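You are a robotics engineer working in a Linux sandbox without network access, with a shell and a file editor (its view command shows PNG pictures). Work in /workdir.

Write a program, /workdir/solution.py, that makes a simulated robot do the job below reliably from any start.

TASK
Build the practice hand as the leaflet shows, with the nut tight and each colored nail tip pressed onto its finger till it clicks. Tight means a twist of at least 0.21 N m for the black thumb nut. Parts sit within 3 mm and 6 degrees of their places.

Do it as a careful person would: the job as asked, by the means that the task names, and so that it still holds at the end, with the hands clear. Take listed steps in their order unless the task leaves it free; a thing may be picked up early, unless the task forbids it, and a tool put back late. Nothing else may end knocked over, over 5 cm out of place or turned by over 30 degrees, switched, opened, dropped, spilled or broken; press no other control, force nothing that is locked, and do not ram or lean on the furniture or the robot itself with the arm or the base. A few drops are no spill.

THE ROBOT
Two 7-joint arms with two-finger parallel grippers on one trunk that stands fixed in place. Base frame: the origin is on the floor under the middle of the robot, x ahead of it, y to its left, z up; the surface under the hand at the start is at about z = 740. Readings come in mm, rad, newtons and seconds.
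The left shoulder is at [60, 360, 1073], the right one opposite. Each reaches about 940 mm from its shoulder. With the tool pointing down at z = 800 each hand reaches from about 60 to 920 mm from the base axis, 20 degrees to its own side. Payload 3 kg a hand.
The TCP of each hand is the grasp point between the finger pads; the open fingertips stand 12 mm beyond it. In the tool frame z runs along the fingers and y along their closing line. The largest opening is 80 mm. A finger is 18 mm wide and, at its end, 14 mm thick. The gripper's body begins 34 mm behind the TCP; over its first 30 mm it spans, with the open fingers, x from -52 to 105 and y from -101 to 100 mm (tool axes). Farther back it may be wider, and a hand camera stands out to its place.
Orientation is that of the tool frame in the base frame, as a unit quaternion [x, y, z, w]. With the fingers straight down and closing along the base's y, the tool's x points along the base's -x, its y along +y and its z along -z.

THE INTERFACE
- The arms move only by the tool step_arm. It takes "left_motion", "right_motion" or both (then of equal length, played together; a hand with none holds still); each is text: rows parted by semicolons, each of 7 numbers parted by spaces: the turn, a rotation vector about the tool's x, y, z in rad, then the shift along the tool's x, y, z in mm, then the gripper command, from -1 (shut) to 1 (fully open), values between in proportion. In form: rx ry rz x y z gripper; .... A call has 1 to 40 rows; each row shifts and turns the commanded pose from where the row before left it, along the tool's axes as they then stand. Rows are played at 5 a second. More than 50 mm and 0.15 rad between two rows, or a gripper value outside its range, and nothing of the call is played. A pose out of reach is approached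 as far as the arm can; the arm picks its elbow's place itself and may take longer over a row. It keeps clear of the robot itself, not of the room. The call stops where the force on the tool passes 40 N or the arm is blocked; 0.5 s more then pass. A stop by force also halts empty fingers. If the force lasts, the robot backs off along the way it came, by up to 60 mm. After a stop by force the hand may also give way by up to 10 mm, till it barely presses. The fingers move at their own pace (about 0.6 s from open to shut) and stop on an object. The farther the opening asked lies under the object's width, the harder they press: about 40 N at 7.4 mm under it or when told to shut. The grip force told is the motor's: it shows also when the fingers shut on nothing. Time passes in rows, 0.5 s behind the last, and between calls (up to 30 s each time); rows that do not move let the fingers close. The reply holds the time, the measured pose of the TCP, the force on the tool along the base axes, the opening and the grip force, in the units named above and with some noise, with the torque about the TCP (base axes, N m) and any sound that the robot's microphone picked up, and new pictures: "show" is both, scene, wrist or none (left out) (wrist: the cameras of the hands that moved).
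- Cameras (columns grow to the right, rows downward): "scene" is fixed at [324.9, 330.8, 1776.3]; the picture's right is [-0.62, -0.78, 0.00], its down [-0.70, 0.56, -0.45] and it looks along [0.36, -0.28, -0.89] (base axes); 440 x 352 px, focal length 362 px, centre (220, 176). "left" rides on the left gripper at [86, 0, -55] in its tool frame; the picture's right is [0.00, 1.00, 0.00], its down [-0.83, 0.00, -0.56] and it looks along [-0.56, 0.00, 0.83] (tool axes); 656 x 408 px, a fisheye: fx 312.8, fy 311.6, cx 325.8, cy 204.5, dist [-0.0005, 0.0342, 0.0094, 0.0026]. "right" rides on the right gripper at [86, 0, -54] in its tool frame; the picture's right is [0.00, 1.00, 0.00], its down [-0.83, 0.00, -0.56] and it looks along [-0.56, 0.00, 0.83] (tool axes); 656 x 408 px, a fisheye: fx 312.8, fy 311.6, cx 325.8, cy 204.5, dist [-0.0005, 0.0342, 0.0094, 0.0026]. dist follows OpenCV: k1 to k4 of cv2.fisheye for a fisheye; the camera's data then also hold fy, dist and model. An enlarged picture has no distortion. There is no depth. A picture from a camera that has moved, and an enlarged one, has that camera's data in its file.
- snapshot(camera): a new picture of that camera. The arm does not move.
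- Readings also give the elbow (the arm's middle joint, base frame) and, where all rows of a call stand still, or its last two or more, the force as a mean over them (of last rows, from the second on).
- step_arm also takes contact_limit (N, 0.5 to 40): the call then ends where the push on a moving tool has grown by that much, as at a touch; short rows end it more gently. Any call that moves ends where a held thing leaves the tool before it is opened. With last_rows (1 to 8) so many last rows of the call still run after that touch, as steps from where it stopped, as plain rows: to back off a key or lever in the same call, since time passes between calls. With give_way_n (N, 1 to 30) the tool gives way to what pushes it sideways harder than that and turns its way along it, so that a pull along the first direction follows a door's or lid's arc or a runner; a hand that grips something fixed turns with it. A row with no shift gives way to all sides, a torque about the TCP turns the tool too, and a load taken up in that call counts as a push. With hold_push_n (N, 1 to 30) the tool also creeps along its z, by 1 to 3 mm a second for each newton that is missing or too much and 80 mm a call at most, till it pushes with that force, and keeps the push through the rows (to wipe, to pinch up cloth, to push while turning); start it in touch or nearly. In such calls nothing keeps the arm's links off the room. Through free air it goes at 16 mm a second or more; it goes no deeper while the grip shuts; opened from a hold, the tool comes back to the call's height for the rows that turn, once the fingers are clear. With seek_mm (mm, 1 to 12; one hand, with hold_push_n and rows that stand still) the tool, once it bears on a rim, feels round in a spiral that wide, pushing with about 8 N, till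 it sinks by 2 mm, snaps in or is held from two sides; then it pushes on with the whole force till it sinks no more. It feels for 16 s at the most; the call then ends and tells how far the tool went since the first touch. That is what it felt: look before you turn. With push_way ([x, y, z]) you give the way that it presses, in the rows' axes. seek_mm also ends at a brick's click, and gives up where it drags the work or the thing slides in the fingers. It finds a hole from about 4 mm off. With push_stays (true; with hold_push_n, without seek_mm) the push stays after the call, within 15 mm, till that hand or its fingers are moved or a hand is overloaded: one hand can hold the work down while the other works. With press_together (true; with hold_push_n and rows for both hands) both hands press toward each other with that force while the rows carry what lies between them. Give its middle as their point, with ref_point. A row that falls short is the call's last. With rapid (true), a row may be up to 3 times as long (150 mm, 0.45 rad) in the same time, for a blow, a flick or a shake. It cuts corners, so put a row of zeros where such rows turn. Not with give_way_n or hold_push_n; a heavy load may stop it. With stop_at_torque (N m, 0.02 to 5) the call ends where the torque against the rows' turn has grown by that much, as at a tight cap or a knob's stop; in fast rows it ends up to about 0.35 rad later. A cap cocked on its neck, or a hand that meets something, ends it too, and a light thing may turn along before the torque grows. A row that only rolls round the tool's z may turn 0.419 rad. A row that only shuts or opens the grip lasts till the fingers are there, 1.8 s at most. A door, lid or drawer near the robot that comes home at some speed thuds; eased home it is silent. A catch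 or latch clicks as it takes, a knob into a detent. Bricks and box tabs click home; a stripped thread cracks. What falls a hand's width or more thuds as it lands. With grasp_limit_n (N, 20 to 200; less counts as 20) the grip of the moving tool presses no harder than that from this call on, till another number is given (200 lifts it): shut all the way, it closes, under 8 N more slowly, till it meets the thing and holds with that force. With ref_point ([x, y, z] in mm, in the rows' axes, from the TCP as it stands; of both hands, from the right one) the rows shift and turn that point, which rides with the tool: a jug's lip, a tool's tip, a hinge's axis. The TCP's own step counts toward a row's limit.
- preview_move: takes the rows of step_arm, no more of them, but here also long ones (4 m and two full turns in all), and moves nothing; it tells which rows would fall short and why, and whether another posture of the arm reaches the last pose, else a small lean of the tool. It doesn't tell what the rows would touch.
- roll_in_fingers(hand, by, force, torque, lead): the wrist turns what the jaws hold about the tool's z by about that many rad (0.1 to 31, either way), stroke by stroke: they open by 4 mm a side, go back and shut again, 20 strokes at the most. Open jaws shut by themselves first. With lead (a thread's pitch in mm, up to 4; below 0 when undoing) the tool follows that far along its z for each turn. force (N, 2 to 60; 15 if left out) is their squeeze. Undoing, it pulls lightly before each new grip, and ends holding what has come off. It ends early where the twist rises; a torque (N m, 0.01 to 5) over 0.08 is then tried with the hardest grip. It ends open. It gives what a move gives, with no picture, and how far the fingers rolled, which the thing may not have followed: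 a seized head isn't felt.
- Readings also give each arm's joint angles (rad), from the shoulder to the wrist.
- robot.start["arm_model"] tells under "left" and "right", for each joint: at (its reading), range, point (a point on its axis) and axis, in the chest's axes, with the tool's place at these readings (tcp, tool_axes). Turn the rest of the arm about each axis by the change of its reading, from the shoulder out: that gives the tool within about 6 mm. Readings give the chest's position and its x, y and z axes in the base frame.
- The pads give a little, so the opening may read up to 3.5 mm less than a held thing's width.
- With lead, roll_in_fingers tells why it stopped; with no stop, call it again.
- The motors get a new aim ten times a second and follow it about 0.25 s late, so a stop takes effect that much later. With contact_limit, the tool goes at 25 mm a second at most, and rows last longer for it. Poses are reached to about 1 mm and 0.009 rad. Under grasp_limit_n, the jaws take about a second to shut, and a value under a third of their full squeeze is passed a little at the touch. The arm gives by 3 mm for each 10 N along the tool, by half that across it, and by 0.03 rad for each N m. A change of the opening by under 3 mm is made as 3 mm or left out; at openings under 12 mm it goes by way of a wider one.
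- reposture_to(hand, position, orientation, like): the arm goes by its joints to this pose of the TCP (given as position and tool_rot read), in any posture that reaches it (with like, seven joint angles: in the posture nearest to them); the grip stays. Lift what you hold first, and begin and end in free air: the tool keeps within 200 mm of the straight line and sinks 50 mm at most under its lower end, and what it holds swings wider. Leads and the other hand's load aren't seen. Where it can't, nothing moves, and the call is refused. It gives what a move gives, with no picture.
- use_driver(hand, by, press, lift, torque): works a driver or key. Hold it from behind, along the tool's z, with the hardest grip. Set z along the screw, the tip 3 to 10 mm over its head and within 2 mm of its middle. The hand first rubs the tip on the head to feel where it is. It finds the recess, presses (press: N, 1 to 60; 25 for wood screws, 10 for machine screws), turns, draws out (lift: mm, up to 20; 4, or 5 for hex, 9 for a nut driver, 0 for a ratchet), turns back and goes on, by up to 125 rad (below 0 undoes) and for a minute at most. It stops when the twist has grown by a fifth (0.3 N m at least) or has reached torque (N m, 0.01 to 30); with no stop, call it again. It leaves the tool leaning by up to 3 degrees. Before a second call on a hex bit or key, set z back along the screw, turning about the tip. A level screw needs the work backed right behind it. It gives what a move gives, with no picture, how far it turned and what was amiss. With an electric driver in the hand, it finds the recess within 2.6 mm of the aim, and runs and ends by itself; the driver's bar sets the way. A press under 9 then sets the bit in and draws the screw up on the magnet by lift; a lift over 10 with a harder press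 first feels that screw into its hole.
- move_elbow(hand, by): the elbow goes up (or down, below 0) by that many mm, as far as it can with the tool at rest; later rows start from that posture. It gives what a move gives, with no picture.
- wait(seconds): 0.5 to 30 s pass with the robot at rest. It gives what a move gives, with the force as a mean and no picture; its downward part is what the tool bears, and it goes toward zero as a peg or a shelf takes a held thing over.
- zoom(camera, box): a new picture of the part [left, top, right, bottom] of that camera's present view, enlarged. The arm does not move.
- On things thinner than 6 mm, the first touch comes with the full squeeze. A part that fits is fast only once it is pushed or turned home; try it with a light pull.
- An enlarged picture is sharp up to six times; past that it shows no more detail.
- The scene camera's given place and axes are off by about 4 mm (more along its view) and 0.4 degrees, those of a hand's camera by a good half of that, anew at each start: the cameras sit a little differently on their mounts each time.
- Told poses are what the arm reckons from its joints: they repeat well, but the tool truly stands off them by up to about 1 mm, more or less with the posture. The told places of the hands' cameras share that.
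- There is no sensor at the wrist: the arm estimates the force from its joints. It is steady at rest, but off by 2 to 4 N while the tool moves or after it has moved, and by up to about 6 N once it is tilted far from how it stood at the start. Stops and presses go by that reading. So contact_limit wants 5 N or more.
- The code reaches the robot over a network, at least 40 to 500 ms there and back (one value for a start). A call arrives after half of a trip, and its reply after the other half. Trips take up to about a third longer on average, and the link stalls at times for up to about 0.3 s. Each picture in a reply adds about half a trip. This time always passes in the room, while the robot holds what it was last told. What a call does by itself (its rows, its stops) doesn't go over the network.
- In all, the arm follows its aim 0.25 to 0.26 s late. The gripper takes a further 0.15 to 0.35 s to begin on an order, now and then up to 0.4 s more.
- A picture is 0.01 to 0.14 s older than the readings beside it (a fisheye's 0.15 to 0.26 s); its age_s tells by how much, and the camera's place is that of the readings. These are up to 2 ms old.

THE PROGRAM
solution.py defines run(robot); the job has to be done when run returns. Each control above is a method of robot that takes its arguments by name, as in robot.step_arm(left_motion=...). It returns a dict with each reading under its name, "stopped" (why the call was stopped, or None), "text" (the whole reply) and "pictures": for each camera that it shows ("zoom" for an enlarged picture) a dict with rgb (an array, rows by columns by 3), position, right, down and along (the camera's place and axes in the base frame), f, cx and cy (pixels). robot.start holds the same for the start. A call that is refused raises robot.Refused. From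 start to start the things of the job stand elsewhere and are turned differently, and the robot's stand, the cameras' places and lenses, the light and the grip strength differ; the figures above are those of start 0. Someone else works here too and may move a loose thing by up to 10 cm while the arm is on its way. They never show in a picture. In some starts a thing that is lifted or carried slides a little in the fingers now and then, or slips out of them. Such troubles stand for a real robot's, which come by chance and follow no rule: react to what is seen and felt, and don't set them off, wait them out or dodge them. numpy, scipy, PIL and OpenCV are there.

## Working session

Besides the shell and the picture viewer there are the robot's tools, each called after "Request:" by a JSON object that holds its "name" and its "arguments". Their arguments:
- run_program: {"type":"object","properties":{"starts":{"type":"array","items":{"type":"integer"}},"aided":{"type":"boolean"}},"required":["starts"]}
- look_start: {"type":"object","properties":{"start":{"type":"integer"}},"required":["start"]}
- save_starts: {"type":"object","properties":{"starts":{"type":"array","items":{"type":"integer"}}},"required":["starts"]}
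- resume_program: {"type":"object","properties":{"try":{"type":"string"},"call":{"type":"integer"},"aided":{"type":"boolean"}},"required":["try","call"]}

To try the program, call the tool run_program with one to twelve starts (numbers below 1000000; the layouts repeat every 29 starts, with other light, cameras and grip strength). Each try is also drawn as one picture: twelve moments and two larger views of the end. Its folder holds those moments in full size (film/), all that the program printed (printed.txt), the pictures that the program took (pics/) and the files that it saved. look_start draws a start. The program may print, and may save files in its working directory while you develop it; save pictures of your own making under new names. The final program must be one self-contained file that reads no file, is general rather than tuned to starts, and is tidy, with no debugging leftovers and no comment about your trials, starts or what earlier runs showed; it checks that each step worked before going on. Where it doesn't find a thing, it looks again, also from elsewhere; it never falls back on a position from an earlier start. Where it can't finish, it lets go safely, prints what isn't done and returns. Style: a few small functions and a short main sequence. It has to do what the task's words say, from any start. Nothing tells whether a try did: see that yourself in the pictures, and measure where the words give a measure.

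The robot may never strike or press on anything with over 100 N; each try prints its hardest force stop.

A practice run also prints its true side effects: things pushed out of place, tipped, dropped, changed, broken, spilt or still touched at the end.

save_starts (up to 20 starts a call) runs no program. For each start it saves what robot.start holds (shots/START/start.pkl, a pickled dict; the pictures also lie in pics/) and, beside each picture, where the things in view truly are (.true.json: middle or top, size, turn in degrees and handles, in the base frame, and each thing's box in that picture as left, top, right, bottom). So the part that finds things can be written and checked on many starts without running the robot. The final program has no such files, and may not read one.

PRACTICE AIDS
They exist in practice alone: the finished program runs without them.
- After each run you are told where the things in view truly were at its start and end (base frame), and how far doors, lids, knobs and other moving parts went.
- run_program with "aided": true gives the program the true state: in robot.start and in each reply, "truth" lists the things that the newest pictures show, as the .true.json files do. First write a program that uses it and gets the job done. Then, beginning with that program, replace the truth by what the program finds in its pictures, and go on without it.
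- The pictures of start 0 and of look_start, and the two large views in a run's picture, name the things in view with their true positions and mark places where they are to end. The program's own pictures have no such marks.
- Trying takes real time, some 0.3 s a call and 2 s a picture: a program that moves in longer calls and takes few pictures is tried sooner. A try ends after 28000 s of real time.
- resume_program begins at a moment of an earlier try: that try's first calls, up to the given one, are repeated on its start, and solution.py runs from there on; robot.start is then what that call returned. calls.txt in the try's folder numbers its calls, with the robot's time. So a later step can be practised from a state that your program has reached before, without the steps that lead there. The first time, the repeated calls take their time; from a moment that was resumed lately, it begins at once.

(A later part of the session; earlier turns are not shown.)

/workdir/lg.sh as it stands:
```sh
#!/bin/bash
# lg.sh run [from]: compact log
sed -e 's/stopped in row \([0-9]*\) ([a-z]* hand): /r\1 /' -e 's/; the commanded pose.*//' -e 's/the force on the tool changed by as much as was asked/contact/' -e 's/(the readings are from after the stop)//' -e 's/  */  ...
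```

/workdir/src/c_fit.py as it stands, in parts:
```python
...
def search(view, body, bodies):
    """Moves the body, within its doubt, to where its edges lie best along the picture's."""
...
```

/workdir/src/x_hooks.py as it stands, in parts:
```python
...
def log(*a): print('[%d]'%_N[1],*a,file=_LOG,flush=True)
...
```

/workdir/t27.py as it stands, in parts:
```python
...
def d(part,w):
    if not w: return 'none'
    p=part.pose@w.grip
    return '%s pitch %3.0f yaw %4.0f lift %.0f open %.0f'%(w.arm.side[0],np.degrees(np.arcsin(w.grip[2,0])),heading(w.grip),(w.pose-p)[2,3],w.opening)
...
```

```bash
cd /workdir && ./lg.sh 036_start62 | grep -v best | grep -A75 '===== build_in palm' | head -100 | cut -c1-200; ./lg.sh 036_start63 | grep -v best | grep -A45 '===== build_in orange' | cut -c1-200;  ./lg.sh 036_start64 | grep -v best | grep -B14 -A3 'passed its limit' | cut -c1-200
```

```text
[31] ===== build_in palm
[32] ELBOW right [29.4, -226.1, 1369.1] [-0.946, -0.6, 0.705, 2.464, 0.403, 1.189, -0.494]
[33] now [-1.9, -350.0, 1393.1] [-0.15, -0.45, 0.002, 2.482, -0.005, 1.11, -0.147] [460.5, -420.8, 1089.1] None
[36] TRANSFER palm left roll 0 grip [33. 0. 17. 0. 0. 0.] there [ -0. 0. 0. -0. -0. -12.] open 73
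[38] fit v12 palm moved [ 0.12 0.21 -0.13 0. 0. 0.1 ] at [623.81 142.54 740.04 0. 0. -31.88] sup 0.98
[40] left cl9 t 85.3 [651.9, 125.3, 757.0] F [0.3, -2.0, 0.5] w 73.1 STOP None {}
[41] fit v13 palm moved [ 0.17 -0.29 0.56 0. 0. -0.1 ] at [623.8 142.2 740.6 0. 0. -31.98] sup 0.98
[41] TRUTH palm mine-true [0.19 0.09 0.1 ] yaw 0.0 tilt 0 true [627.0, 140.0, 749.0] -122.0 [740.0, 758.0]
[43] ASIDE palm [523.2 190.28 740.15 0. 0. -30. ] roll 0 drop 0.0
[45] left cl6 t 94.2 [551.7, 173.8, 756.6] F [0.9, -1.6, 1.7] w 50.4 STOP r9 contact
[45] down 0.04894905768207991 gap -0.0
[53] fit v15 palm moved [ 1.14 -0.44 0.65 -0. -0. 0.08] at [522.02 189.64 740.9 -0. 0. -28.51] sup 0.99
[55] right cl9 t 112.6 [551.3, 173.6, 757.4] F [-2.3, -0.5, 0.8] w 61.6 STOP None {}
[56] fit v16 palm moved [-0.73 -0.21 -0.78 -0. -0. -0.07] at [521.28 189.8 740.12 -0. -0. -28.57] sup 0.98
[56] TRUTH palm mine-true [-0.2 -0.11 -0.38] yaw 0.4 tilt 0 true [525.0, 188.0, 749.0] -119.0 [740.0, 758.0]
[60] fit v17 stand moved [ 0.2 -1.76 -0.06 -0.01 -0. -0.08] at [691.63 -40.74 762.09 0.02 -0.03 0.13] sup 0.88
[60] measure palm slid [-0.16 0.13 0.04 0.14 0.16 0. ] sup 0.97
[60] TRUTH palm mine-true [-0.27 -0.44 -0.43] yaw 0.2 tilt 0 true [647.0, -38.0, 824.0] -90.0 [815.0, 833.0]
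[62] right cl9 t 124.2 [725.9, -40.7, 826.0] F [-1.6, 0.4, 0.4] w 50.4 STOP None {}
[63] circled [-0.01 0.32 40.46 0.17 -0.09 0.1 ] [-0.7, 1.0, 1.6]
[64] right cl9 t 132.9 [725.6, -40.9, 812.0] F [-1.7, 0.6, 0.3] w 50.4 STOP None {}
[65] circled [ 0.05 0.26 26.16 0.28 -0.21 0.1 ] [-4.1, -0.8, 0.7]
[66] right cl7 t 142.9 [725.6, -40.8, 789.0] F [-2.0, 2.0, 0.1] w 50.4 STOP r10 contact
[66] lower palm 1.4 left [0.01 0.21 9.66 0.17 0.02 0.1 ] held [ 33.92 0.16 -17.34 -0.25 0.22 -180. ]
[67] fit v18 stand moved [-0.18 -0.33 -0.28 0.01 -0.01 -0.27] at [691.46 -41.07 761.81 0.03 -0.03 -0.14] sup 0.84
[67] measure palm slid [-0.17 0.02 0.08 -0. -0.07 -0.01] sup 0.98
[67] TRUTH palm mine-true [ 0.8 -0.04 0.37] yaw 0.2 tilt 0 true [695.0, -41.0, 780.0] -90.0 [771.0, 790.0]
[67] off [ 0.34 0. 10.06 -0.15 0.09 0.32]
[70] fit v19 stand moved [ 0.23 0.64 0.45 -0.01 -0. 0.28] at [691.69 -40.42 762.26 0.02 -0.04 0.13] sup 0.88
[70] measure palm slid [ 0.17 -0.02 -0.11 -0. -0.02 0.01] sup 0.97
[70] TRUTH palm mine-true [ 0.23 -0.17 -0.22] yaw -0.2 tilt 0 true [645.0, -41.0, 824.0] -90.0 [815.0, 834.0]
[72] right cl9 t 151.5 [726.1, -39.9, 826.1] F [-1.5, 1.2, 0.6] w 50.4 STOP None {}
[73] circled [-0.04 -0.35 40.65 -0.07 0.27 0.22] [-1.7, 0.1, 0.7]
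[74] right cl9 t 159.9 [725.7, -39.9, 812.9] F [-2.3, 0.1, 1.1] w 50.4 STOP None {}
[75] circled [-0.05 -0.81 26.34 -0.07 0.04 0.33] [-4.9, -0.7, 0.6]
[76] right cl7 t 170.3 [725.6, -39.9, 783.0] F [-2.2, -0.5, -0.7] w 50.4 STOP r13 contact
[76] lower palm 1.9 left [ 0.03 -0.35 3.45 -0.07 0.27 0.22] held [ 33.93 0.16 -17.32 -0.11 0.21 -179.99]
[77] fit v20 stand moved [-0.04 -0.76 -0.53 -0. -0.01 -0.24] at [691.65 -41.18 761.73 0.02 -0.05 -0.11] sup 0.80
[77] measure palm slid [-0.18 0.01 0.12 0.03 -0.17 -0. ] sup 0.98
[77] TRUTH palm mine-true [ 0.86 -0.16 -0.7 ] yaw 0.3 tilt 0 true [695.0, -40.0, 775.0] -90.0 [765.0, 784.0]
[77] off [ 0.23 1.02 4.07 0.12 -0.03 0.43]
[80] fit v21 stand moved [ 0.08 0.73 0.29 -0.01 -0. 0.22] at [691.73 -40.45 762.02 0.02 -0.05 0.12] sup 0.87
[80] measure palm slid [ 0.19 -0.01 -0.14 -0.01 -0.02 0.01] sup 0.97
[80] TRUTH palm mine-true [-0.18 0.04 -0.17] yaw -0.2 tilt 0 true [646.0, -41.0, 824.0] -90.0 [815.0, 834.0]
[82] right cl9 t 179.1 [726.0, -40.4, 825.7] F [-2.2, 1.0, -0.3] w 50.4 STOP None {}
[83] circled [-0.17 -0.7 40.65 -0.06 0.29 0.36] [-2.4, -1.3, -0.4]
[84] right cl9 t 187.4 [725.4, -40.0, 812.9] F [-1.6, -0.5, -0.5] w 50.4 STOP None {}
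[85] circled [-0.13 -0.76 27.85 -0.06 0.17 0.36] [-3.7, -0.3, -0.5]
[86] right cl7 t 195.9 [725.5, -39.6, 805.2] F [-2.5, -0.4, -0.2] w 50.4 STOP r4 contact
[86] lower palm 2.4 left [ 0.08 -0.75 25.85 -0.06 0.17 0.24] held [ 33.98 0.17 -17.23 0.19 0.25 -179.99]
[87] fit v22 stand moved [-0.47 -0.13 0.05 -0. -0.01 -0.13] at [691.26 -40.58 762.07 0.01 -0.06 -0.01] sup 0.96
[87] measure palm slid [-0.06 0.03 0.01 -0. -0.16 -0.01] sup 0.95
[87] TRUTH palm mine-true [ 0.65 0.1 -0.6 ] yaw 0.3 tilt 0 true [695.0, -40.0, 797.0] -90.0 [788.0, 806.0]
[87] off [ 0.42 0.67 25.83 0.08 0.02 0.35]
[88] LOST palm it does not go in
[88] ASIDE palm [436. -43.45 740.15 0. 0. 0. ] roll 0 drop 0.0
[91] right cl6 t 215.6 [470.8, -43.0, 757.5] F [-0.9, 1.0, 1.7] w 50.4 STOP r9 contact
[91] down 0.06872359403087103 gap -0.0
[98] colour 0.91
[100] gap 0.3 [0.22 0.14 0.08]
[100] EXAMINE palm [436.83 -42.19 740.15 0. 0. -0.25] sup 0.99 0.99 []
[100] TRUTH palm mine-true [-0.17 0.79 -0.35] yaw -0.2 tilt 0 true [441.0, -43.0, 749.0] -90.0 [740.0, 758.0]
[102] fit v25 palm moved [ 0.15 -0.69 0.06 -0. -0. -0.04] at [436.98 -42.88 740.21 0. 0. -0.29] sup 0.99
[104] right cl9 t 241.3 [470.1, -42.7, 757.4] F [-2.3, -0.4, 2.4] w 62.0 STOP None {}
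[105] fit v26 palm moved [-0.34 -0.02 -0.19 -0. -0. 0.11] at [436.64 -42.9 740.02 0. -0. -0.18] sup 0.98
[105] TRUTH palm mine-true [-0.36 0.09 -0.48] yaw -0.2 tilt 0 true [441.0, -43.0, 749.0] -90.0 [740.0, 758.0]
[109] fit v27 stand moved [ 0.53 -0.04 0.44 -0.01 -0. 0.15] at [691.79 -40.62 762.51 0.01 -0.06 0.14] sup 0.89
[109] measure palm slid [-0.11 0.14 0.16 0.16 0.03 -0.06] sup 0.97
[109] TRUTH palm mine-true [-0.11 -0.49 -0.44] yaw -0.0 tilt 0 true [646.0, -40.0, 824.0] -90.0 [814.0, 833.0]
[111] right cl9 t 252.0 [725.8, -40.8, 825.6] F [-1.0, -1.6, 0.3] w 50.4 STOP None {}
[112] circled [-0.06 0.37 39.35 0.05 -0.15 -0.2 ] [-4.5, -1.0, 0.4]
[113] right cl9 t 260.5 [725.1, -40.8, 812.5] F [-0.4, -0.9, 0.5] w 50.4 STOP None {}
[114] circled [ 0.25 0.4 25.95 0.05 -0.15 -0.2 ] [-3.3, 1.9, 1.6]
[115] right cl7 t 271.8 [725.0, -40.5, 779.4] F [-0.7, -0.1, 1.7] w 50.4 STOP r16 contact
[115] lower palm 1.4 left [ 0.17 0.08 -0.35 0.05 -0.03 -0.09] held [ 33.38 0.14 -17.22 0.04 -0.25 179.94]
[116] fit v28 stand moved [-0.17 -0.33 -0.83 -0. -0.01 -0.09] at [691.63 -40.96 761.68 0. -0.07 0.05] sup 0.76
[260] ===== build_in orange
[263] RACK 1 45.20609686439465 [794.84 212.48 740.06 -0. -0. 0.48]
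[265] fit v77 orange moved [-0.52 -0.08 -0.8 -0. 0. 0.01] at [793.94 257.39 757.46 -0. 0. 0.49] sup 1.00
[267] left cl9 t 723.3 [791.1, 257.4, 769.4] F [-1.0, 1.2, -0.4] w 29.4 STOP None {}
[268] fit v78 orange moved [ 0.39 -0.17 1.08 0. 0. 0.14] at [794.33 257.22 758.54 -0. 0. 0.63] sup 0.94
[268] TRUTH orange mine-true [-1.14 0.15 0.37] yaw -0.4 tilt 0 true [789.0, 257.0, 762.0] -89.0 [758.0, 765.0]
[268] correct [ 0.23 -0.21 1.64]
[269] left cl7 t 724.7 [791.2, 257.4, 770.8] F [-1.2, 0.8, -0.9] w 29.4 STOP None {}
[274] fit v79 stand moved [ 0.13 -0.31 -0.49 0. 0. 0.02] at [691.26 -40.02 761.72 0.03 -0.05 0.16] sup 0.96
[274] fit v79 little moved [-1.51 -0.09 -0.09 -0. -0.01 0.25] at [644.69 -72.06 767.29 -0.16 -0.91 26.69] sup 0.97
[275] fit v80 little moved [-0.1 0.05 -0. 0. 0. 0.04] at [644.58 -72.06 767.28 -0.16 -0.91 26.73] sup 0.96
[275] measure orange slid [-0.06 0.07 0.28 0.2 0.35 0.26] sup 1.00
[275] TRUTH orange mine-true [-0.42 -0.48 0.73] yaw 0.6 tilt 2 true [594.0, -96.0, 809.0] -64.0 [805.0, 813.0]
[277] left cl9 t 740.7 [595.8, -96.2, 798.7] F [-1.5, 2.8, -0.7] w 14.3 STOP None {}
[278] circled [ 0.25 -0.34 3.73 -0.09 -0.06 -0.23] [-2.4, -0.4, 1.8]
[279] left cl7 t 749.2 [596.6, -96.8, 794.5] F [-3.4, 0.2, 6.7] w 14.3 STOP None {}
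[279] lower orange 1.4 left [ 0.2 -0.65 3.53 -0.23 -0.14 -0.34] held [ 3.08 0.1 -11.99 0.2 0.35 0.26]
[280] left {'hold_push_n': 13} t 751.8 [597.0, -97.7, 791.0] F [-3.2, 0.0, 12.2] w 14.0 STOP None {}
[281] left {'hold_push_n': 18} t 754.4 [597.4, -98.5, 790.5] F [-5.3, 2.8, 18.8] w 14.3 STOP None {}
[282] left {'hold_push_n': 22} t 756.9 [597.6, -98.6, 790.5] F [-4.9, 1.6, 21.6] w 14.3 STOP None {}
[283] fit v81 stand moved [ 1.19 1.19 -0.51 -0. -0. 0.51] at [692.45 -38.82 761.21 0.03 -0.05 0.67] sup 0.00
[283] fit v81 little moved [-0.76 0.38 -0.05 -0. -0. -0.09] at [643.74 -72.07 767.22 -0.16 -0.91 26.65] sup 0.95
[284] fit v82 little moved [-0.22 -0.03 -0. -0. -0. 0.04] at [643.55 -72.19 767.21 -0.16 -0.92 26.68] sup 0.91
[284] measure orange slid [ 4.6 -1.1 2.78 0.04 -31.02 -0.02] sup 0.93
[284] TRUTH orange mine-true [ 4.34 1.44 -1.34] yaw 0.9 tilt 19 true [596.0, -100.0, 785.0] -64.0 [778.0, 791.0]
[284] off [ 7.91 -4.27 4.77 -0.72 -31.36 0.16]
[285] LOST orange it does not go in
[285] ASIDE orange [ 532.28 -185.05 745.42 0. 0. 30. ] roll 0 drop 5.3
[287] left cl6 t 772.4 [526.9, -187.6, 755.4] F [0.6, 1.0, -1.5] w 14.3 STOP r9 contact
[287] down -0.9665351871184384 gap 4.3
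[295] socket 1.00
[295] colour 0.58
[297] gap -0.2 [-0.5 1.76 -0.01]
[297] EXAMINE orange [ 530.86 -185.56 740.09 -0. 0. 21.81] sup 1.00 1.00 []
[297] TRUTH orange mine-true [-1.15 0.03 -0.09] yaw -0.2 tilt 0 true [526.0, -188.0, 744.0] -68.0 [740.0, 747.0]
[300] fit v85 orange moved [ 0.04 0.14 1.15 -0. 0. 0.13] at [ 530.84 -185.41 741.24 -0. 0. 21.94] sup 1.00
[302] left cl9 t 802.9 [528.3, -186.3, 755.1] F [0.4, -0.1, -1.6] w 28.3 STOP None {}
[303] fit v86 orange moved [-0.8 -0.79 -0.6 0. 0. 0.27] at [ 530.39 -186.45 740.64 -0. 0. 22.2 ] sup 0.95
[303] TRUTH orange mine-true [-1.6 -0.89 0.46] yaw 0.2 tilt 0 true [526.0, -188.0, 744.0] -68.0 [740.0, 747.0]
[303] correct [-0.68 -1.28 -0.96]
[304] left cl7 t 804.3 [527.8, -187.5, 754.4] F [-0.6, -0.3, -1.7] w 28.3 STOP None {}
[308] fit v87 stand moved [0.42 0.38 0.23 0. 0. 0.07] at [691.68 -39.64 761.95 0.03 -0.05 0.23] sup 0.93
[308] fit v87 little moved [ 0.72 0.03 0.02 -0. 0. -1.99] at [644.63 -71.51 767.47 -0.14 -0.91 24.76] sup 1.00
[309] fit v88 little moved [-0.67 -0.05 -0.03 0. -0.01 -0.06] at [644.04 -71.84 767.43 -0.14 -0.92 24.69] sup 0.96
[309] measure orange slid [ 0.24 -0.05 0.41 0.05 0.72 0.07] sup 1.00
[309] TRUTH orange mine-true [-1.1 -1. 0.56] yaw -0.2 tilt 1 true [594.0, -97.0, 809.0] -63.0 [805.0, 813.0]
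[312] fit v87 orange moved [-0.17 0.05 0.34 0. 0. 0.19] at [751.81 322.71 758.44 0. 0. -7.14] sup 1.00
[314] left cl9 t 806.4 [748.7, 323.4, 771.0] F [-0.5, 1.9, 1.9] w 29.3 STOP None {}
[315] fit v88 orange moved [ 0.45 -0.01 0.1 -0. 0. -0.14] at [752.26 322.64 758.53 0. 0. -7.28] sup 0.95
[315] TRUTH orange mine-true [-1.16 0.47 0.36] yaw -0.3 tilt 0 true [747.0, 323.0, 762.0] -97.0 [758.0, 765.0]
[319] fit v89 stand moved [ 0.02 -0.75 0.41 0. 0.01 -0.21] at [690.74 9.74 762.19 0.01 0. -0.09] sup 0.96
[319] fit v89 little moved [-1.59 0.06 -0.19 0. -0.01 0.29] at [643.57 -21.85 767.55 -0.09 -0.24 27.02] sup 0.97
[320] fit v90 little moved [-0.49 0.23 -0.05 0. -0.01 0.03] at [643.03 -21.86 767.5 -0.09 -0.25 27.05] sup 0.98
[320] measure orange slid [-0.21 -0.12 0.24 0.08 0.62 0.06] sup 1.00
[320] TRUTH orange mine-true [-1.6 -0.04 0.12] yaw 0.1 tilt 0 true [596.0, -46.0, 811.0] -63.0 [807.0, 814.0]
[322] left cl9 t 822.0 [594.8, -46.9, 799.7] F [-0.4, 2.0, 3.0] w 14.4 STOP None {}
[323] circled [ 0.48 -0.29 1.88 0.09 0.29 0.08] [-1.4, 0.7, 0.0]
[324] left cl7 t 830.6 [595.0, -46.5, 792.2] F [-0.3, 1.0, 2.7] w 14.4 STOP None {}
[324] lower orange 1.4 left [ 0.23 -0.29 0.18 0.09 0.29 0.08] held [ 3.38 -0.11 -12.26 0.08 0.62 0.06]
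[325] left {'hold_push_n': 13} t 833.2 [595.7, -47.8, 791.9] F [-2.4, 0.9, 12.2] w 14.4 STOP None {}
[326] left {'hold_push_n': 18} t 834.9 [596.3, -48.0, 789.2] F [0.6, 0.4, 0.6] w 13.9 STOP r6 the force on the tool passed its limit at 40 N 
[327] fit v91 stand moved [ 0.25 -0.02 -0.73 -0. -0. 0.11] at [690.99 9.72 761.46 0.01 0. 0.02] sup 0.00
[327] fit v91 little moved [-0.61 -0.48 -0.09 0. -0. 1.57] at [642.71 -22.56 767.41 -0.09 -0.25 28.62] sup 0.95
[328] fit v92 little moved [ 0.45 -0. 0.03 0. 0. -0.02] at [643.1 -22.35 767.44 -0.09 -0.25 28.6 ] sup 0.94
```

```bash
cd /workdir; cat > t30.py <<'EOF'
import re,sys,glob,numpy as np,collections
np.set_printoptions(precision=2,suppress=True,linewidth=200)
V=lambda s:np.array(s.split(),float)
R=collections.defaultdict(list); OFF=collections.defaultdict(list); MV=collections.defaultdict(list)
NA=dict(red='index',teal='thumb',orange='little',purple='ring',pink='middle')
for run in sorted(sum([glob.glob('runs/%s_*'%k) for k in sys.argv[1:]],[])):
    cur=None; step=''
    for l in open(run+'/log.txt'):
        m=re.search(r'===== \w+ (\w+)',l)
        if m: step=m.group(1)
        m=re.search(r'\] lower (\w+) ([\d.]+) left \[(.*?)\] held \[(.*?)\]',l)
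        if m: cur=dict(run=run[5:],left=V(m.group(3)),held=V(m.group(4)),f=None,stop=False,n=m.group(1),off=None); R[m.group(1)].append(cur)
        m=re.search(r"hold_push_n': (\d+)",l)
        if m and cur:
            if 'snap' in l: cur['f']=int(m.group(1))
            if 'passed its limit' in l: cur['stop']=True
        m=re.search(r'\] off \[(.*?)\]',l)
        if m and cur: cur['off']=V(m.group(1))
        m=re.search(r'\] (\w+) OFF \[(.*?)\]',l)
        if m: OFF[m.group(1)].append(V(m.group(2)))
for n,rs in R.items():
    if n in NA:
        print(n,len(rs),collections.Counter(r['f'] for r in rs),'stops',sum(r['stop'] for r in rs),'left z',np.percentile([r['left'][2] for r in rs],[5,50,95]),'OFF',np.median(OFF[n],0),np.std(OFF[n],0)[:3])
        for r in rs:
            if r['f'] is None or r['stop']: print('     ',r['run'],r['left'],r['held'],r['f'],r['stop'])
    else:
        bad=[r for r in rs if r['off'] is not None and r['off'][2]>(9 if n=='nut' else 2)]
        print(n,len(rs),'retries',len(bad),[(r['run'],round(r['left'][2],1),round(r['off'][2],1)) for r in bad])
EOF
python3 t30.py 026 028 031 034 036 | sed 's/np.float64//g' | cut -c1-900; ./lg.sh 036_start64 | grep -v best | grep -A14 'passed its limit' | cut -c1-200; grep -A26 '^\[326\]' runs/036_start64/texts.txt | tail -10
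```

```text
palm 64 retries 9 [('028_start11', (10.2), (10.7)), ('028_start15', (7.9), (8.7)), ('031_start29', (1.9), (2.8)), ('034_start45', (5.9), (6.5)), ('036_start43', (14.3), (14.8)), ('036_start62', (9.7), (10.1)), ('036_start62', (3.4), (4.1)), ('036_start62', (25.8), (25.8)), ('036_start64', (7.2), (7.4))]
index 54 retries 0 []
thumb 54 retries 0 []
little 54 retries 0 []
ring 54 retries 0 []
middle 54 retries 0 []
cover 69 retries 15 [('026_start13', (12.3), (13.4)), ('026_start13', (12.8), (13.3)), ('026_start13', (13.0), (13.4)), ('026_start14', (9.6), (11.9)), ('026_start15', (10.8), (13.5)), ('026_start16', (11.9), (13.3)), ('026_start16', (12.4), (13.8)), ('026_start16', (12.4), (13.6)), ('026_start17', (12.0), (13.2)), ('026_start4', (13.7), (21.4)), ('026_start9', (10.7), (13.8)), ('028_start15', (2.5), (4.3)), ('034_start43', (2.5), (4.6)), ('034_start45', (8.4), (10.1)), ('036_start62', (11.4), (13.5))]
nut 55 retries 1 [('028_start7', (10.3), (9.3))]
red 55 Counter({18: 34, 13: 18, None: 2, 22: 1}) stops 0 left z [0.4  1.08 2.03] OFF [ 0.25 -0.11  0.33  0.01  1.05 -0.44] [0.39 0.44 0.28]
      028_start6 [ 0.04 -0.04  2.28  0.02 -0.22  0.15] [  3.48   0.04 -12.73   0.09  -0.78   0.06] None False
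      031_start35 [ 1.53  0.03  5.3  -0.1  -0.34  0.19] [  0.8    0.   -14.55  -0.06   3.27  -0.12] None False
teal 52 Counter({18: 26, 13: 26}) stops 0 left z [0.69 1.29 1.81] OFF [ 0.08  0.6   0.49  0.21  1.13 -0.23] [0.54 0.48 0.25]
orange 57 Counter({13: 37, 18: 16, None: 4}) stops 2 left z [0.2  1.09 3.23] OFF [ 0.36 -0.77  0.3  -0.02  1.39 -0.25] [0.52 0.55 0.29]
      028_start11 [ 0.86 -1.5   3.44  0.45 -0.19  0.15] [  2.73  -0.09 -12.9    0.13   0.59   0.24] None False
      028_start11 [-0.32 -1.21  4.31 -0.42  0.01 -0.26] [  9.89   0.09  -9.13   0.07 -22.15   0.24] None False
      028_start11 [ 0.15 -0.73  0.99 -0.12  0.04 -0.05] [ 10.35  -0.35 -11.53   0.13 -15.39   0.36] None True
      036_start63 [ 0.2  -0.65  3.53 -0.23 -0.14 -0.34] [  3.08   0.1  -11.99   0.2    0.35   0.26] None False
      036_start64 [ 0.23 -0.29  0.18  0.09  0.29  0.08] [  3.38  -0.11 -12.26   0.08   0.62   0.06] 18 True
purple 58 Counter({13: 31, 18: 21, None: 6}) stops 0 left z [-0.36  0.94  1.45] OFF [ 0.18 -0.51  0.28 -0.11  0.47 -0.4 ] [0.4  0.58 0.25]
      026_start11 [ 0.27 -0.32  1.23  0.16 -0.02  0.23] [  4.36  -0.08 -14.59  -0.03  -2.62   0.07] None False
      026_start11 [ 0.89  0.33 -0.99  0.13 -0.22 -0.22] [  5.15  -0.02 -14.42  -0.03  -9.75   0.2 ] None False
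      026_start11 [ 0.52 -0.34 -1.25  0.04 -0.05 -0.17] [  6.04  -0.04 -13.95  -0.04 -15.14   0.26] None False
      028_start0 [-0.56  0.23  1.13  0.29 -0.22 -0.01] [  4.36  -0.12 -13.96  -0.07  -3.17   0.03] None False
      028_start0 [-0.34  0.69 -1.19  0.16 -0.1  -0.13] [  3.34  -0.21 -13.59  -0.07 -17.19   0.23] None False
      036_start43 [ 0.14 -0.91  1.28  0.    0.02  0.42] [  0.26   0.18 -16.     0.37  12.76   0.25] None False
pink 50 Counter({18: 26, 13: 24}) stops 0 left z [0.76 1.58 2.64] OFF [ 0.44 -0.48  0.94 -0.1   0.97  0.08] [0.33 0.51 0.36]
[326] left {'hold_push_n': 18} t 834.9 [596.3, -48.0, 789.2] F [0.6, 0.4, 0.6] w 13.9 STOP r6 the force on the tool passed its limit at 40 N 
[327] fit v91 stand moved [ 0.25 -0.02 -0.73 -0. -0. 0.11] at [690.99 9.72 761.46 0.01 0. 0.02] sup 0.00
[327] fit v91 little moved [-0.61 -0.48 -0.09 0. -0. 1.57] at [642.71 -22.56 767.41 -0.09 -0.25 28.62] sup 0.95
[328] fit v92 little moved [ 0.45 -0. 0.03 0. 0. -0.02] at [643.1 -22.35 767.44 -0.09 -0.25 28.6 ] sup 0.94
[328] measure orange slid [ 1.92 -0.04 0.04 0.03 3.87 0.1 ] sup 0.97
[328] TRUTH orange mine-true [ 0.45 0.34 -0.94] yaw -0.7 tilt 1 true [595.0, -49.0, 782.0] -62.0 [778.0, 786.0]
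[328] off [ 2.44 -0.46 -2.9 0.03 3.59 -1.31]
[328] TRUE orange lateral -1.8 base [-1.72 0.12 0.75 -0.15 -0.22 1.69] [0.6, 0.4, 0.6]
[329] eased [0.9, 0.2, -0.5]
[330] left cl6 t 837.9 [595.6, -46.7, 789.2] F [-2.6, -0.2, -0.6] w 13.9 STOP None {}
[331] fit v93 stand moved [ 0.76 0.77 -1.2 -0. -0. 0.39] at [691.51 10.52 760.99 0.01 0. 0.3 ] sup 0.00
[331] fit v93 little moved [-0.44 0.26 -0.09 -0. -0. 0.77] at [642.6 -22.32 767.35 -0.09 -0.25 27.51] sup 1.00
[332] fit v94 little moved [ 0.53 0. 0.04 0. 0. -0.02] at [643.07 -22.07 767.39 -0.09 -0.25 27.49] sup 0.97
[332] measure orange slid [ 0.03 -0.01 -0.06 0.1 0.2 0.06] sup 0.95
[332] TRUTH orange mine-true [-0.27 -0.33 -0.99] yaw -0.5 tilt 1 true [595.0, -47.0, 782.0] -64.0 [778.0, 786.0]
right_finger_force: 0.1
right_joint angles: [-0.391, -0.473, 0.222, 2.489, 0.108, 1.114, -0.239]
right_elbow: [-0.1, -316.0, 1390.8]
left joints allow a turn about the tool's z of: [5.236, -1.396]
chest position: [-0.1, 0.2, 1073.0]
chest axes: [[1.0, 0.0, 0.0], [0.0, 1.0, 0.0], [0.0, 0.0, 1.0]]
heard: snap
stops so far: 1, the hardest at 40 N
stopped in row 6 (left hand): the force on the tool passed its limit at 40 N (the readings are from after the stop); the commanded pose is now the measured one
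[327] zoom {'camera': 'left', 'box': '[124.0, 0.0, 532.0, 408.0]'} 
```

```bash
cd /workdir && ./lg.sh 036_start43 | grep -v best | grep -A190 '===== build_in purple' | grep -v -E 'fit v|socket|colour' | cut -c1-190 | head -120
```

```text
[458] ===== build_in purple
[461] RACK -2 -90.20099655134288 [746.02 335. 739.91 0. -0. -8.09]
[465] left cl9 t 1124.9 [730.5, 246.4, 770.4] F [-0.8, -0.7, -2.4] w 30.1 STOP None {}
[466] TRUTH purple mine-true [-0.98 -0.24 0.88] yaw -0.2 tilt 0 true [727.0, 247.0, 762.0] -99.0 [758.0, 765.0]
[466] correct [-1.05 -0.2 1.15]
[467] left cl7 t 1126.4 [729.3, 246.6, 771.9] F [-0.9, -0.4, -2.4] w 30.1 STOP None {}
[470] left {} t 1134.2 [470.5, 161.2, 801.8] F [0.4, 0.7, 0.5] w 0.0 STOP r22 the held thing left the tool
[470] LOST purple it slipped out of the jaws
[477] gap -0.9 [-1.52 0.27 -0.39]
[477] EXAMINE purple [476.83 179.97 748.59 165.33 71.19 0. ] sup 0.97 0.99 []
[477] TRUTH purple mine-true [-0.62 -0.73 0.76] yaw 166.9 tilt 180 true [473.0, 176.0, 744.0] 137.0 [740.0, 747.0]
[477] HAND purple left
[481] left cl9 t 1152.9 [472.5, 174.2, 756.9] F [0.1, -0.1, -1.2] w 30.1 STOP None {}
[482] TRUTH purple mine-true [-0.6 -1.81 0.98] yaw 59.1 tilt 180 true [473.0, 176.0, 744.0] 137.0 [740.0, 747.0]
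[482] correct [-0.1 -0.01 -1.24]
[483] left cl7 t 1154.4 [472.7, 174.2, 755.4] F [0.2, 0.2, -0.9] w 30.1 STOP None {}
[487] measure purple slid [ 0.38 0.11 -0.35 -0.05 0.45 -0.05] sup 0.90
[487] TRUTH purple mine-true [-1.01 0.64 -0.19] yaw -43.1 tilt 90 true [481.0, -4.0, 877.0] -47.0 [869.0, 885.0]
[487] meet [479.8 7.4 876.9 -90.16 -0.25 0.13] [480.01 -10.36 876.85 69.3 -69.11 69.6 ] [-1.012, 1.712, 1.244, 2.421, 0.386, 0.157, -0.733]
[488] near [ 1.09 1.3 20.24 -0.13 -0.16 -0.42] [1.002, 0.649, -0.686, 2.372, 2.089, 1.817, -2.745] 3.8, -184.0, 1286.0]
right joints allow a turn about the tool's z of: [4.887, -1.396]
chest position: [-0.1, -0.0, 1072.9]
chest axes: [[1.0, 0.0001, 0.0], [-0.0001, 1.0, 0.0001], [0.0, -0.0001, 1.0]]
[489] right cl7 t 1176.8 [479.4, -10.1, 876.0] F [0.7, 3.2, -2.2] w 44.9 STOP None {}
[489] there [-0.85 0.61 -0.27 -0.07 0.12 -0.14]
[491] shut 25.9 [3.6, 3.3, -1.8] [-0.7, -1.0, -2.5]
[494] ASIDE purple [475.36 43.44 743.77 0. 0. 0. ] roll 0 drop 2.8
[495] left {} t 1185.7 [460.9, 419.9, 1090.8] F [-0.8, 0.0, -1.1] w 30.1 STOP r15 the held thing left the tool
[495] ELBOW left [-9.1, 502.0, 1359.2] [-2.4, 0.656, 2.361, 2.459, -0.471, 1.216, 0.251]
[496] now [-6.1, 364.0, 1393.0] [-0.051, -0.456, -0.093, 2.482, -0.038, 1.11, -0.113] [460.6, 419.8, 1091.1] None
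[497] LOST purple it slipped out of the jaws
[498] ELBOW right [60.1, -159.9, 1330.9] [1.904, 0.792, -2.227, 2.436, 0.627, 1.316, -0.681]
[499] now [-9.0, -408.0, 1389.0] [0.25, -0.483, -0.363, 2.475, -0.18, 1.131, 0.003] [460.4, -420.3, 1090.7] None
[512] gap -2.3 [ 5.68 8.01 -2.77]
[512] EXAMINE purple [535.46 314.55 744.87 16.62 -9.27 175.86] sup 0.82 0.97 []
[512] TRUTH purple mine-true [-2.48 -2.15 3.37] yaw 4.9 tilt 0 true [545.0, 316.0, 744.0] 82.0 [740.0, 747.0]
[516] left cl9 t 1236.1 [545.1, 314.3, 757.2] F [-0.4, 0.8, 0.1] w 29.5 STOP None {}
[517] TRUTH purple mine-true [ 2.29 -0.94 1.32] yaw 2.1 tilt 0 true [545.0, 316.0, 744.0] 82.0 [740.0, 747.0]
[517] correct [ 0.4 0.15 -0.73]
[518] left cl7 t 1237.6 [545.4, 314.5, 756.9] F [-0.8, 1.0, 1.8] w 29.5 STOP None {}
[523] measure purple slid [-0.33 0.12 -0.82 0.37 12.76 0.25] sup 0.98
[523] TRUTH purple mine-true [-1.49 -1.19 2.28] yaw 3.4 tilt 13 true [576.0, 37.0, 808.0] -83.0 [801.0, 815.0]
[525] left cl9 t 1255.4 [578.6, 35.4, 803.2] F [-0.1, -0.6, -1.2] w 13.2 STOP None {}
[526] circled [ 0.16 -0.59 1.59 0.13 0.13 0.41] [-0.5, -1.1, -1.8]
[527] left cl7 t 1264.1 [577.7, 34.6, 797.4] F [-0.8, -0.7, 1.9] w 13.2 STOP None {}
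[527] lower purple 1.4 left [ 0.14 -0.91 1.28 0. 0.02 0.42] held [ 0.26 0.18 -16. 0.37 12.76 0.25]
[528] left {'hold_push_n': 13} t 1266.7 [577.7, 34.2, 795.8] F [-8.6, -0.2, 10.9] w 12.3 STOP None {}
[529] left {'hold_push_n': 18} t 1269.3 [577.5, 33.4, 795.7] F [-10.2, 0.0, 17.0] w 12.2 STOP None {}
[530] left {'hold_push_n': 22} t 1271.9 [577.7, 32.7, 795.9] F [-12.4, -0.5, 20.9] w 12.2 STOP None {}
[532] measure purple slid [-0.29 -0.26 0.04 0.08 -6.78 0.03] sup 0.93
[532] TRUTH purple mine-true [-1.65 -0.01 1.7 ] yaw 2.0 tilt 11 true [577.0, 32.0, 782.0] -81.0 [775.0, 788.0]
[532] off [ 0.64 -0.22 0.3 -0.53 -6.59 -1.93]
[533] left {} t 1274.6 [578.3, 33.0, 800.3] F [-1.2, 0.4, 1.8] w 0.0 STOP r3 the held thing left the tool
[533] LOST purple it slipped out of the jaws
[540] gap 11.9 [-0.6 0.23 -0.07]
[540] EXAMINE purple [584.47 32.68 779.21 -0. -0. 19.22] sup 0.98 1.00 []
[540] TRUTH purple mine-true [ 0.35 -1.45 0.04] yaw 0.2 tilt 0 true [578.0, 32.0, 783.0] -71.0 [780.0, 787.0]
[540] DRAG purple left press 2 pose [571.35 30.56 799.08 0. 0. 0. ] way [-34.64 -20. 0. ]
[542] left cl6 t 1290.8 [571.8, 30.5, 800.3] F [0.7, -1.1, -0.3] w 0.0 STOP r9 contact
[542] touch [ 0.45 -0.06 1.22]
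[543] dragged [-34.65 -20.06 -1.58] [0.9, -1.1, -1.9]
[551] gap 12.6 [ 0.89 1.52 -0.25]
[551] EXAMINE purple [583.75 32.98 779.99 -0. -0. 35.55] sup 1.00 0.99 []
[551] TRUTH purple mine-true [ 0.48 -0.78 0.81] yaw 0.5 tilt 0 true [578.0, 30.0, 783.0] -55.0 [780.0, 787.0]
[551] DRAG purple left press 2 pose [571.48 29.23 799.85 0. 0. 0. ] way [-38.64 -10.35 0. ]
[553] left cl6 t 1312.2 [571.6, 28.8, 800.2] F [-1.4, -0.8, -0.4] w 0.0 STOP r10 contact
[553] touch [ 0.12 -0.43 0.35]
[554] dragged [-39.58 -12.03 -2.05] [1.3, -0.4, -2.4]
[562] gap 11.0 [-2.52 -2.67 -1.23]
[562] EXAMINE purple [581.29 34.42 784.65 37.61 6.41 57.86] sup 0.76 0.74 []
[562] TRUTH purple mine-true [ 0.22 -1.6 3.39] yaw 18.0 tilt 0 true [579.0, 29.0, 783.0] -48.0 [780.0, 787.0]
[562] DRAG purple left press 0 pose [ 603.52 33.92 801.66 -0. -0. -165. ] way [-54.09 -14.49 0. ]
[564] left cl6 t 1335.6 [602.9, 33.3, 801.9] F [-0.5, 2.0, -1.7] w 0.0 STOP None {}
[564] touch [-0.62 -0.62 0.24]
[565] dragged [-54.12 -14.22 0.24] [0.4, -0.6, -2.5]
[573] gap 7.4 [-0.94 0.07 -1.13]
[573] EXAMINE purple [586.29 31.06 777.67 -19.57 -8.57 41.03] sup 1.00 0.96 []
[573] TRUTH purple mine-true [ 1.5 -1.27 -1.88] yaw -0.5 tilt 0 true [579.0, 29.0, 783.0] -48.0 [780.0, 787.0]
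[573] DRAG purple left press 2 pose [574.43 24.24 798.08 0. 0. 30. ] way [-28.28 -28.28 0. ]
[575] left cl6 t 1360.9 [574.9, 24.1, 800.1] F [-1.4, -0.3, 0.3] w 0.0 STOP r10 contact
[575] touch [ 0.47 -0.14 2.02]
[576] dragged [-28.93 -28.04 -0.28] [-2.1, 0.2, -1.2]
[585] gap 10.5 [ 0.86 1.84 -1.38]
[585] EXAMINE purple [583.63 33.77 777.84 -0. 0. 53.01] sup 0.99 0.99 []
[585] TRUTH purple mine-true [ 0.74 -0.4 -1.34] yaw 0.0 tilt 0 true [579.0, 29.0, 783.0] -37.0 [780.0, 787.0]
[585] DRAG purple left press 2 pose [572.97 26.79 797.7 0. 0. 15. ] way [-38.64 -10.35 0. ]
[588] left cl6 t 1392.2 [572.9, 26.1, 800.0] F [1.0, 0.7, -1.6] w 0.0 STOP r9 contact
[588] touch [-0.07 -0.69 2.3 ]
[589] dragged [-39.67 -10.59 0.3 ] [-1.5, 0.5, -1.5]
[597] gap 10.9 [-0.25 0.74 0.9 ]
[597] EXAMINE purple [585.32 31.76 778.25 -0.02 0. 47.91] sup 0.95 1.00 []
[597] TRUTH purple mine-true [ 1.97 -2.05 -0.93] yaw -3.1 tilt 0 true [579.0, 29.0, 783.0] -39.0 [780.0, 787.0]
[597] DRAG purple left press 2 pose [574.9 23.46 798.11 0. 0. 30. ] way [-38.64 -10.35 0. ]
[599] left cl6 t 1412.9 [575.4, 23.3, 799.9] F [1.0, 0.8, 0.7] w 0.0 STOP r10 contact
[599] touch [ 0.5 -0.16 1.79]
[600] dragged [-38.3 -11.66 -0.61] [1.4, -0.4, -0.2]
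[608] gap 12.5 [ 0.64 1.58 -0.53]
[608] EXAMINE purple [584.06 33.19 779.82 -0. -0. 31.91] sup 1.00 1.00 []
[608] TRUTH purple mine-true [ 0.56 -0.24 0.65] yaw -0.1 tilt 0 true [578.0, 30.0, 783.0] -58.0 [780.0, 787.0]
[608] DRAG purple left press 2 pose [571.56 29.77 799.69 0. 0. 0. ] way [-38.64 -10.35 0. ]
[610] left cl6 t 1435.2 [571.1, 29.3, 800.1] F [-1.3, -1.0, -0.4] w 0.0 STOP r11 contact
[610] touch [-0.46 -0.47 0.41]
[611] dragged [-39.66 -10.17 -1.79] [-2.0, -0.1, -0.7]
[619] gap 12.9 [-0.37 0.39 -0.32]
[619] EXAMINE purple [582.68 33.06 780.24 -0. -0. 38.26] sup 0.99 1.00 []
[619] TRUTH purple mine-true [-0.41 -0.95 1.06] yaw 0.3 tilt 0 true [578.0, 30.0, 783.0] -52.0 [780.0, 787.0]
[619] DRAG purple left press 2 pose [570.59 29.06 800.11 0. 0. 0. ] way [-38.64 -10.35 0. ]
[621] left cl6 t 1456.9 [570.6, 28.6, 799.9] F [-0.7, 0.8, 0.2] w 0.0 STOP r11 contact
[621] touch [ 0.01 -0.46 -0.21]
[622] dragged [-39.09 -11.56 -2.31] [-0.6, 1.2, -1.4]
[630] gap 10.6 [-0.25 0.18 0.88]
[630] EXAMINE purple [585.74 31.36 777.93 -0.02 -0.01 43.09] sup 0.95 1.00 []
[630] TRUTH purple mine-true [ 2.01 -2.06 -1.25] yaw -2.9 tilt 0 true [579.0, 29.0, 783.0] -44.0 [780.0, 787.0]
[630] DRAG purple left press 2 pose [574.95 23.45 797.8 0. 0. 30. ] way [-34.64 -20. 0. ]
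[632] left cl6 t 1477.6 [575.0, 22.9, 800.1] F [0.8, -0.4, -0.4] w 0.0 STOP r9 contact
[632] touch [ 0.05 -0.55 2.3 ]
[633] dragged [-35.15 -19.85 -0.5 ] [-0.8, 1.0, -1.4]
[641] gap 12.0 [-1.28 0.69 0.58]
[641] EXAMINE purple [583.72 31.73 779.36 -0.08 -0.03 39.73] sup 0.91 1.00 []
[641] TRUTH purple mine-true [-0.27 -1.4 0.19] yaw -4.3 tilt 0 true [579.0, 29.0, 783.0] -46.0 [780.0, 787.0]
```

```bash
cd /workdir && ./lg.sh 036_start43 | grep -v best | awk '/^\[641\]/{f=1} f' | grep -v -E 'fit v|socket|colour' | cut -c1-190 | head -70; cat > t31.py <<'EOF'
import re,sys,glob,numpy as np,collections
V=lambda s:np.array(s.split(),float)
NA=dict(red='index',teal='thumb',orange='little',purple='ring',pink='middle')
R=[]
for run in sorted(sum([glob.glob('runs/%s_*'%k) for k in sys.argv[1:]],[])):
    cur=None; w=0
    for l in open(run+'/log.txt'):
        m=re.search(r' w ([\d.]+) STOP',l)
        if m: w=float(m.group(1))
        m=re.search(r'\] lower (\w+) ([\d.]+) left \[(.*?)\] held \[(.*?)\]',l)
        if m:
            cur=None
            if m.group(1) in NA: cur=dict(run=run[5:],held=V(m.group(4)),f=None,w=w); R.append(cur)
        m=re.search(r"hold_push_n': (\d+)",l)
        if m and cur and 'snap' in l: cur['f']=int(m.group(1))
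for key,name,bins in ((lambda r:r['w'],'width',np.arange(12,15.2,.3)),(lambda r:r['held'][2],'z',np.arange(-17,-9,.5))):
    print(name)
    for a,b in zip(bins,bins[1:]):
        rs=[r for r in R if a<=key(r)<b]
        if rs: print('  %.1f'%a,len(rs),'fail',sum(r['f'] is None for r in rs))
EOF
python3 t31.py 026 028 030 031 032 033 034 036
```

```text
[641] gap 12.0 [-1.28 0.69 0.58]
[641] EXAMINE purple [583.72 31.73 779.36 -0.08 -0.03 39.73] sup 0.91 1.00 []
[641] TRUTH purple mine-true [-0.27 -1.4 0.19] yaw -4.3 tilt 0 true [579.0, 29.0, 783.0] -46.0 [780.0, 787.0]
[641] DRAG purple left press 2 pose [571.73 27.6 799.23 0. 0. 0. ] way [-38.64 -10.35 0. ]
[643] left cl6 t 1498.5 [572.6, 26.9, 800.1] F [0.1, -1.0, -1.7] w 0.0 STOP r11 contact
[643] touch [ 0.87 -0.7 0.87]
[644] dragged [-38.03 -10.6 -1.93] [0.2, 0.0, -1.9]
[652] gap 13.0 [-2.9 1.42 0.54]
[652] EXAMINE purple [583.01 31.77 780.38 -0.1 -0.04 41.95] sup 0.89 1.00 []
[652] TRUTH purple mine-true [-0.81 -1.55 1.21] yaw -4.0 tilt 0 true [579.0, 29.0, 783.0] -44.0 [780.0, 787.0]
[652] DRAG purple left press 2 pose [571.18 27.46 800.25 0. 0. 0. ] way [-38.64 -10.35 0. ]
[654] left cl6 t 1518.3 [571.3, 26.9, 800.1] F [-1.2, -1.2, -0.3] w 0.0 STOP r11 contact
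[654] touch [ 0.12 -0.56 -0.15]
[655] dragged [-38.88 -10.66 -2.75] [0.7, 0.4, -3.9]
[663] gap 10.4 [ 0.32 -0.21 0.24]
[663] EXAMINE purple [584.1 31.36 779.46 -11.89 -3.95 47.42] sup 1.00 1.00 []
[663] TRUTH purple mine-true [ 0.18 -1.81 0.33] yaw -4.4 tilt 0 true [579.0, 29.0, 783.0] -38.0 [780.0, 787.0]
[667] left cl9 t 1540.5 [579.6, 32.6, 797.8] F [-0.9, 0.1, -1.2] w 30.1 STOP None {}
[668] TRUTH purple mine-true [-0.49 -0.45 2. ] yaw -1.3 tilt 0 true [579.0, 29.0, 783.0] -38.0 [780.0, 787.0]
[671] LOST purple the jaws did not get it
[678] gap 11.3 [-0.35 0.57 0.2 ]
[678] EXAMINE purple [583.11 32.4 780.69 -14.26 -4.75 52.36] sup 1.00 1.00 []
[678] TRUTH purple mine-true [-0.52 -1.05 1.62] yaw -4.3 tilt 0 true [579.0, 29.0, 783.0] -33.0 [780.0, 787.0]
[682] left cl9 t 1564.5 [578.2, 31.5, 796.4] F [-0.1, 0.8, -0.9] w 29.4 STOP None {}
[683] TRUTH purple mine-true [-0.87 -0.67 2.62] yaw -0.2 tilt 0 true [579.0, 29.0, 783.0] -33.0 [780.0, 787.0]
[683] correct [ 0.34 1.29 -0.56]
[684] left cl7 t 1566.0 [578.9, 33.3, 796.0] F [-0.4, 0.4, -2.3] w 29.4 STOP None {}
[687] LOST purple the jaws did not get it
[694] gap 13.0 [-0.14 1.11 -0.71]
[694] EXAMINE purple [581.78 36.41 780.38 -0.01 -0.02 30.53] sup 0.93 1.00 []
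[694] TRUTH purple mine-true [-0.8 -0.88 1.21] yaw 0.5 tilt 0 true [577.0, 34.0, 783.0] -60.0 [780.0, 787.0]
[694] DRAG purple left press 2 pose [569.19 33.13 800.25 0. 0. 0. ] way [-38.64 10.35 0. ]
[696] left cl6 t 1587.8 [569.6, 32.4, 800.1] F [0.4, -0.1, -0.7] w 0.0 STOP r11 contact
[696] touch [ 0.41 -0.73 -0.15]
[697] dragged [-38.39 8.77 -2.75] [0.3, 0.0, -2.2]
[705] gap 13.6 [-0.11 1.77 -0.54]
[705] EXAMINE purple [581.51 36.92 780.95 -0. -0. 12.97] sup 0.99 1.00 []
[705] TRUTH purple mine-true [-0.8 0.46 1.77] yaw -0.0 tilt 0 true [576.0, 35.0, 783.0] -77.0 [780.0, 787.0]
[709] left cl9 t 1611.4 [578.3, 35.6, 794.3] F [-0.7, -0.4, -1.7] w 22.9 STOP None {}
[710] TRUTH purple mine-true [-0.85 -0.41 2.11] yaw -0.2 tilt 0 true [576.0, 35.0, 783.0] -77.0 [780.0, 787.0]
[715] measure purple slid [-0.34 -0.04 0.12 0.01 0.62 0.23] sup 1.00
[715] TRUTH purple mine-true [-1.65 -0.98 1.29] yaw 0.1 tilt 0 true [576.0, 33.0, 809.0] -77.0 [805.0, 812.0]
[717] left cl9 t 1619.6 [578.9, 35.5, 800.5] F [0.2, -0.1, -3.2] w 13.9 STOP None {}
[718] circled [ 0.54 -0.01 1.96 -0.33 -0.12 0.3 ] [-0.2, -1.1, -2.0]
[719] left cl7 t 1628.0 [578.9, 35.5, 794.2] F [-1.0, -0.7, 2.3] w 13.9 STOP None {}
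[719] lower purple 1.9 left [ 0.81 -0.17 1.06 -0.33 -0.12 0.3 ] held [ 2.75 -0.03 -12.93 0.01 0.62 0.23]
[720] left {'hold_push_n': 13} t 1630.7 [578.8, 35.1, 792.6] F [-4.2, -1.0, 11.1] w 13.9 STOP None {'heard': 'snap'}
[722] measure purple slid [-0.02 0.04 0.09 0.01 0.1 0.12] sup 1.00
[722] TRUTH purple mine-true [-1.74 -0.64 1.62] yaw 0.0 tilt 1 true [577.0, 35.0, 782.0] -79.0 [778.0, 786.0]
[722] off [-0.07 -0.1 -0.13 -0.49 -0.11 -0.52]
[722] TRUE purple lateral -2.2 base [-0.48 -0.34 0.39 0.2 0.25 1.46] [-4.2, -1.0, 11.1]
[723] eased [-2.3, -0.4, 4.9]
[724] left cl6 t 1634.4 [578.4, 36.5, 792.9] F [-1.7, -2.3, 4.5] w 13.9 STOP None {}
[726] measure purple slid [-0.04 -0. 0.05 0. 0.56 0.11] sup 1.00
[726] TRUTH purple mine-true [-1.2 -1.09 2. ] yaw 0.1 tilt 1 true [576.0, 37.0, 782.0] -81.0 [778.0, 786.0]
[726] TRUE purple lateral -0.4 base [-0.31 -0.56 0.35 0.2 0.25 -0.01] [-1.7, -2.3, 4.5]
[730] purple OFF [ 0.47 0.32 -0.28 -0.55 0.47 -0.91] sup 0.95
[730] TRUTH purple mine-true [-0.43 -0.37 2.01] yaw 0.1 tilt 0 true [576.0, 37.0, 782.0] -81.0 [779.0, 786.0]
[730] STATE purple
[730] ===== build_in pink
[733] RACK 0 -0.36242422249944184 [747.04 334.49 740.59 -0. -0. -9.41]
[737] left cl9 t 1654.1 [744.1, 335.2, 772.1] F [-1.5, 0.8, 0.1] w 29.8 STOP None {}
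[738] TRUTH pink mine-true [-0.47 -0.54 1.14] yaw -0.2 tilt 0 true [741.0, 336.0, 762.0] -99.0 [758.0, 765.0]
[743] measure pink slid [-0.29 -0.09 0.28 0.18 0.47 0.34] sup 1.00
[743] TRUTH pink mine-true [-0.94 0.27 1.16] yaw 0.2 tilt 1 true [571.0, 77.0, 811.0] -95.0 [807.0, 814.0]
[745] left cl9 t 1668.5 [571.6, 76.4, 800.2] F [-2.3, 0.0, 0.3] w 14.2 STOP None {}
[746] circled [-0.21 -1.03 2.03 0.11 0.12 -0.09] [-3.1, 1.5, -0.8]
[747] left cl7 t 1677.2 [571.8, 75.9, 793.6] F [-3.9, 1.6, 3.2] w 14.2 STOP None {}
[747] lower pink 1.4 left [ 0.42 -1.36 0.82 0.12 0.01 -0.09] held [ 2.61 -0.05 -12.52 0.18 0.47 0.34]
[748] left {'hold_push_n': 13} t 1679.8 [572.5, 75.7, 793.1] F [-6.0, 2.6, 13.5] w 14.2 STOP None {}
width
  12.6 1 fail 1
  12.9 5 fail 1
  13.2 10 fail 1
  13.5 47 fail 1
  13.8 116 fail 3
  14.1 102 fail 5
  14.4 22 fail 2
z
  -17.0 1 fail 0
  -16.0 2 fail 1
  -15.5 4 fail 0
  -15.0 8 fail 2
  -14.5 20 fail 1
  -14.0 34 fail 3
  -13.5 44 fail 1
  -13.0 71 fail 2
  -12.5 69 fail 1
  -12.0 46 fail 2
  -11.5 3 fail 0
```

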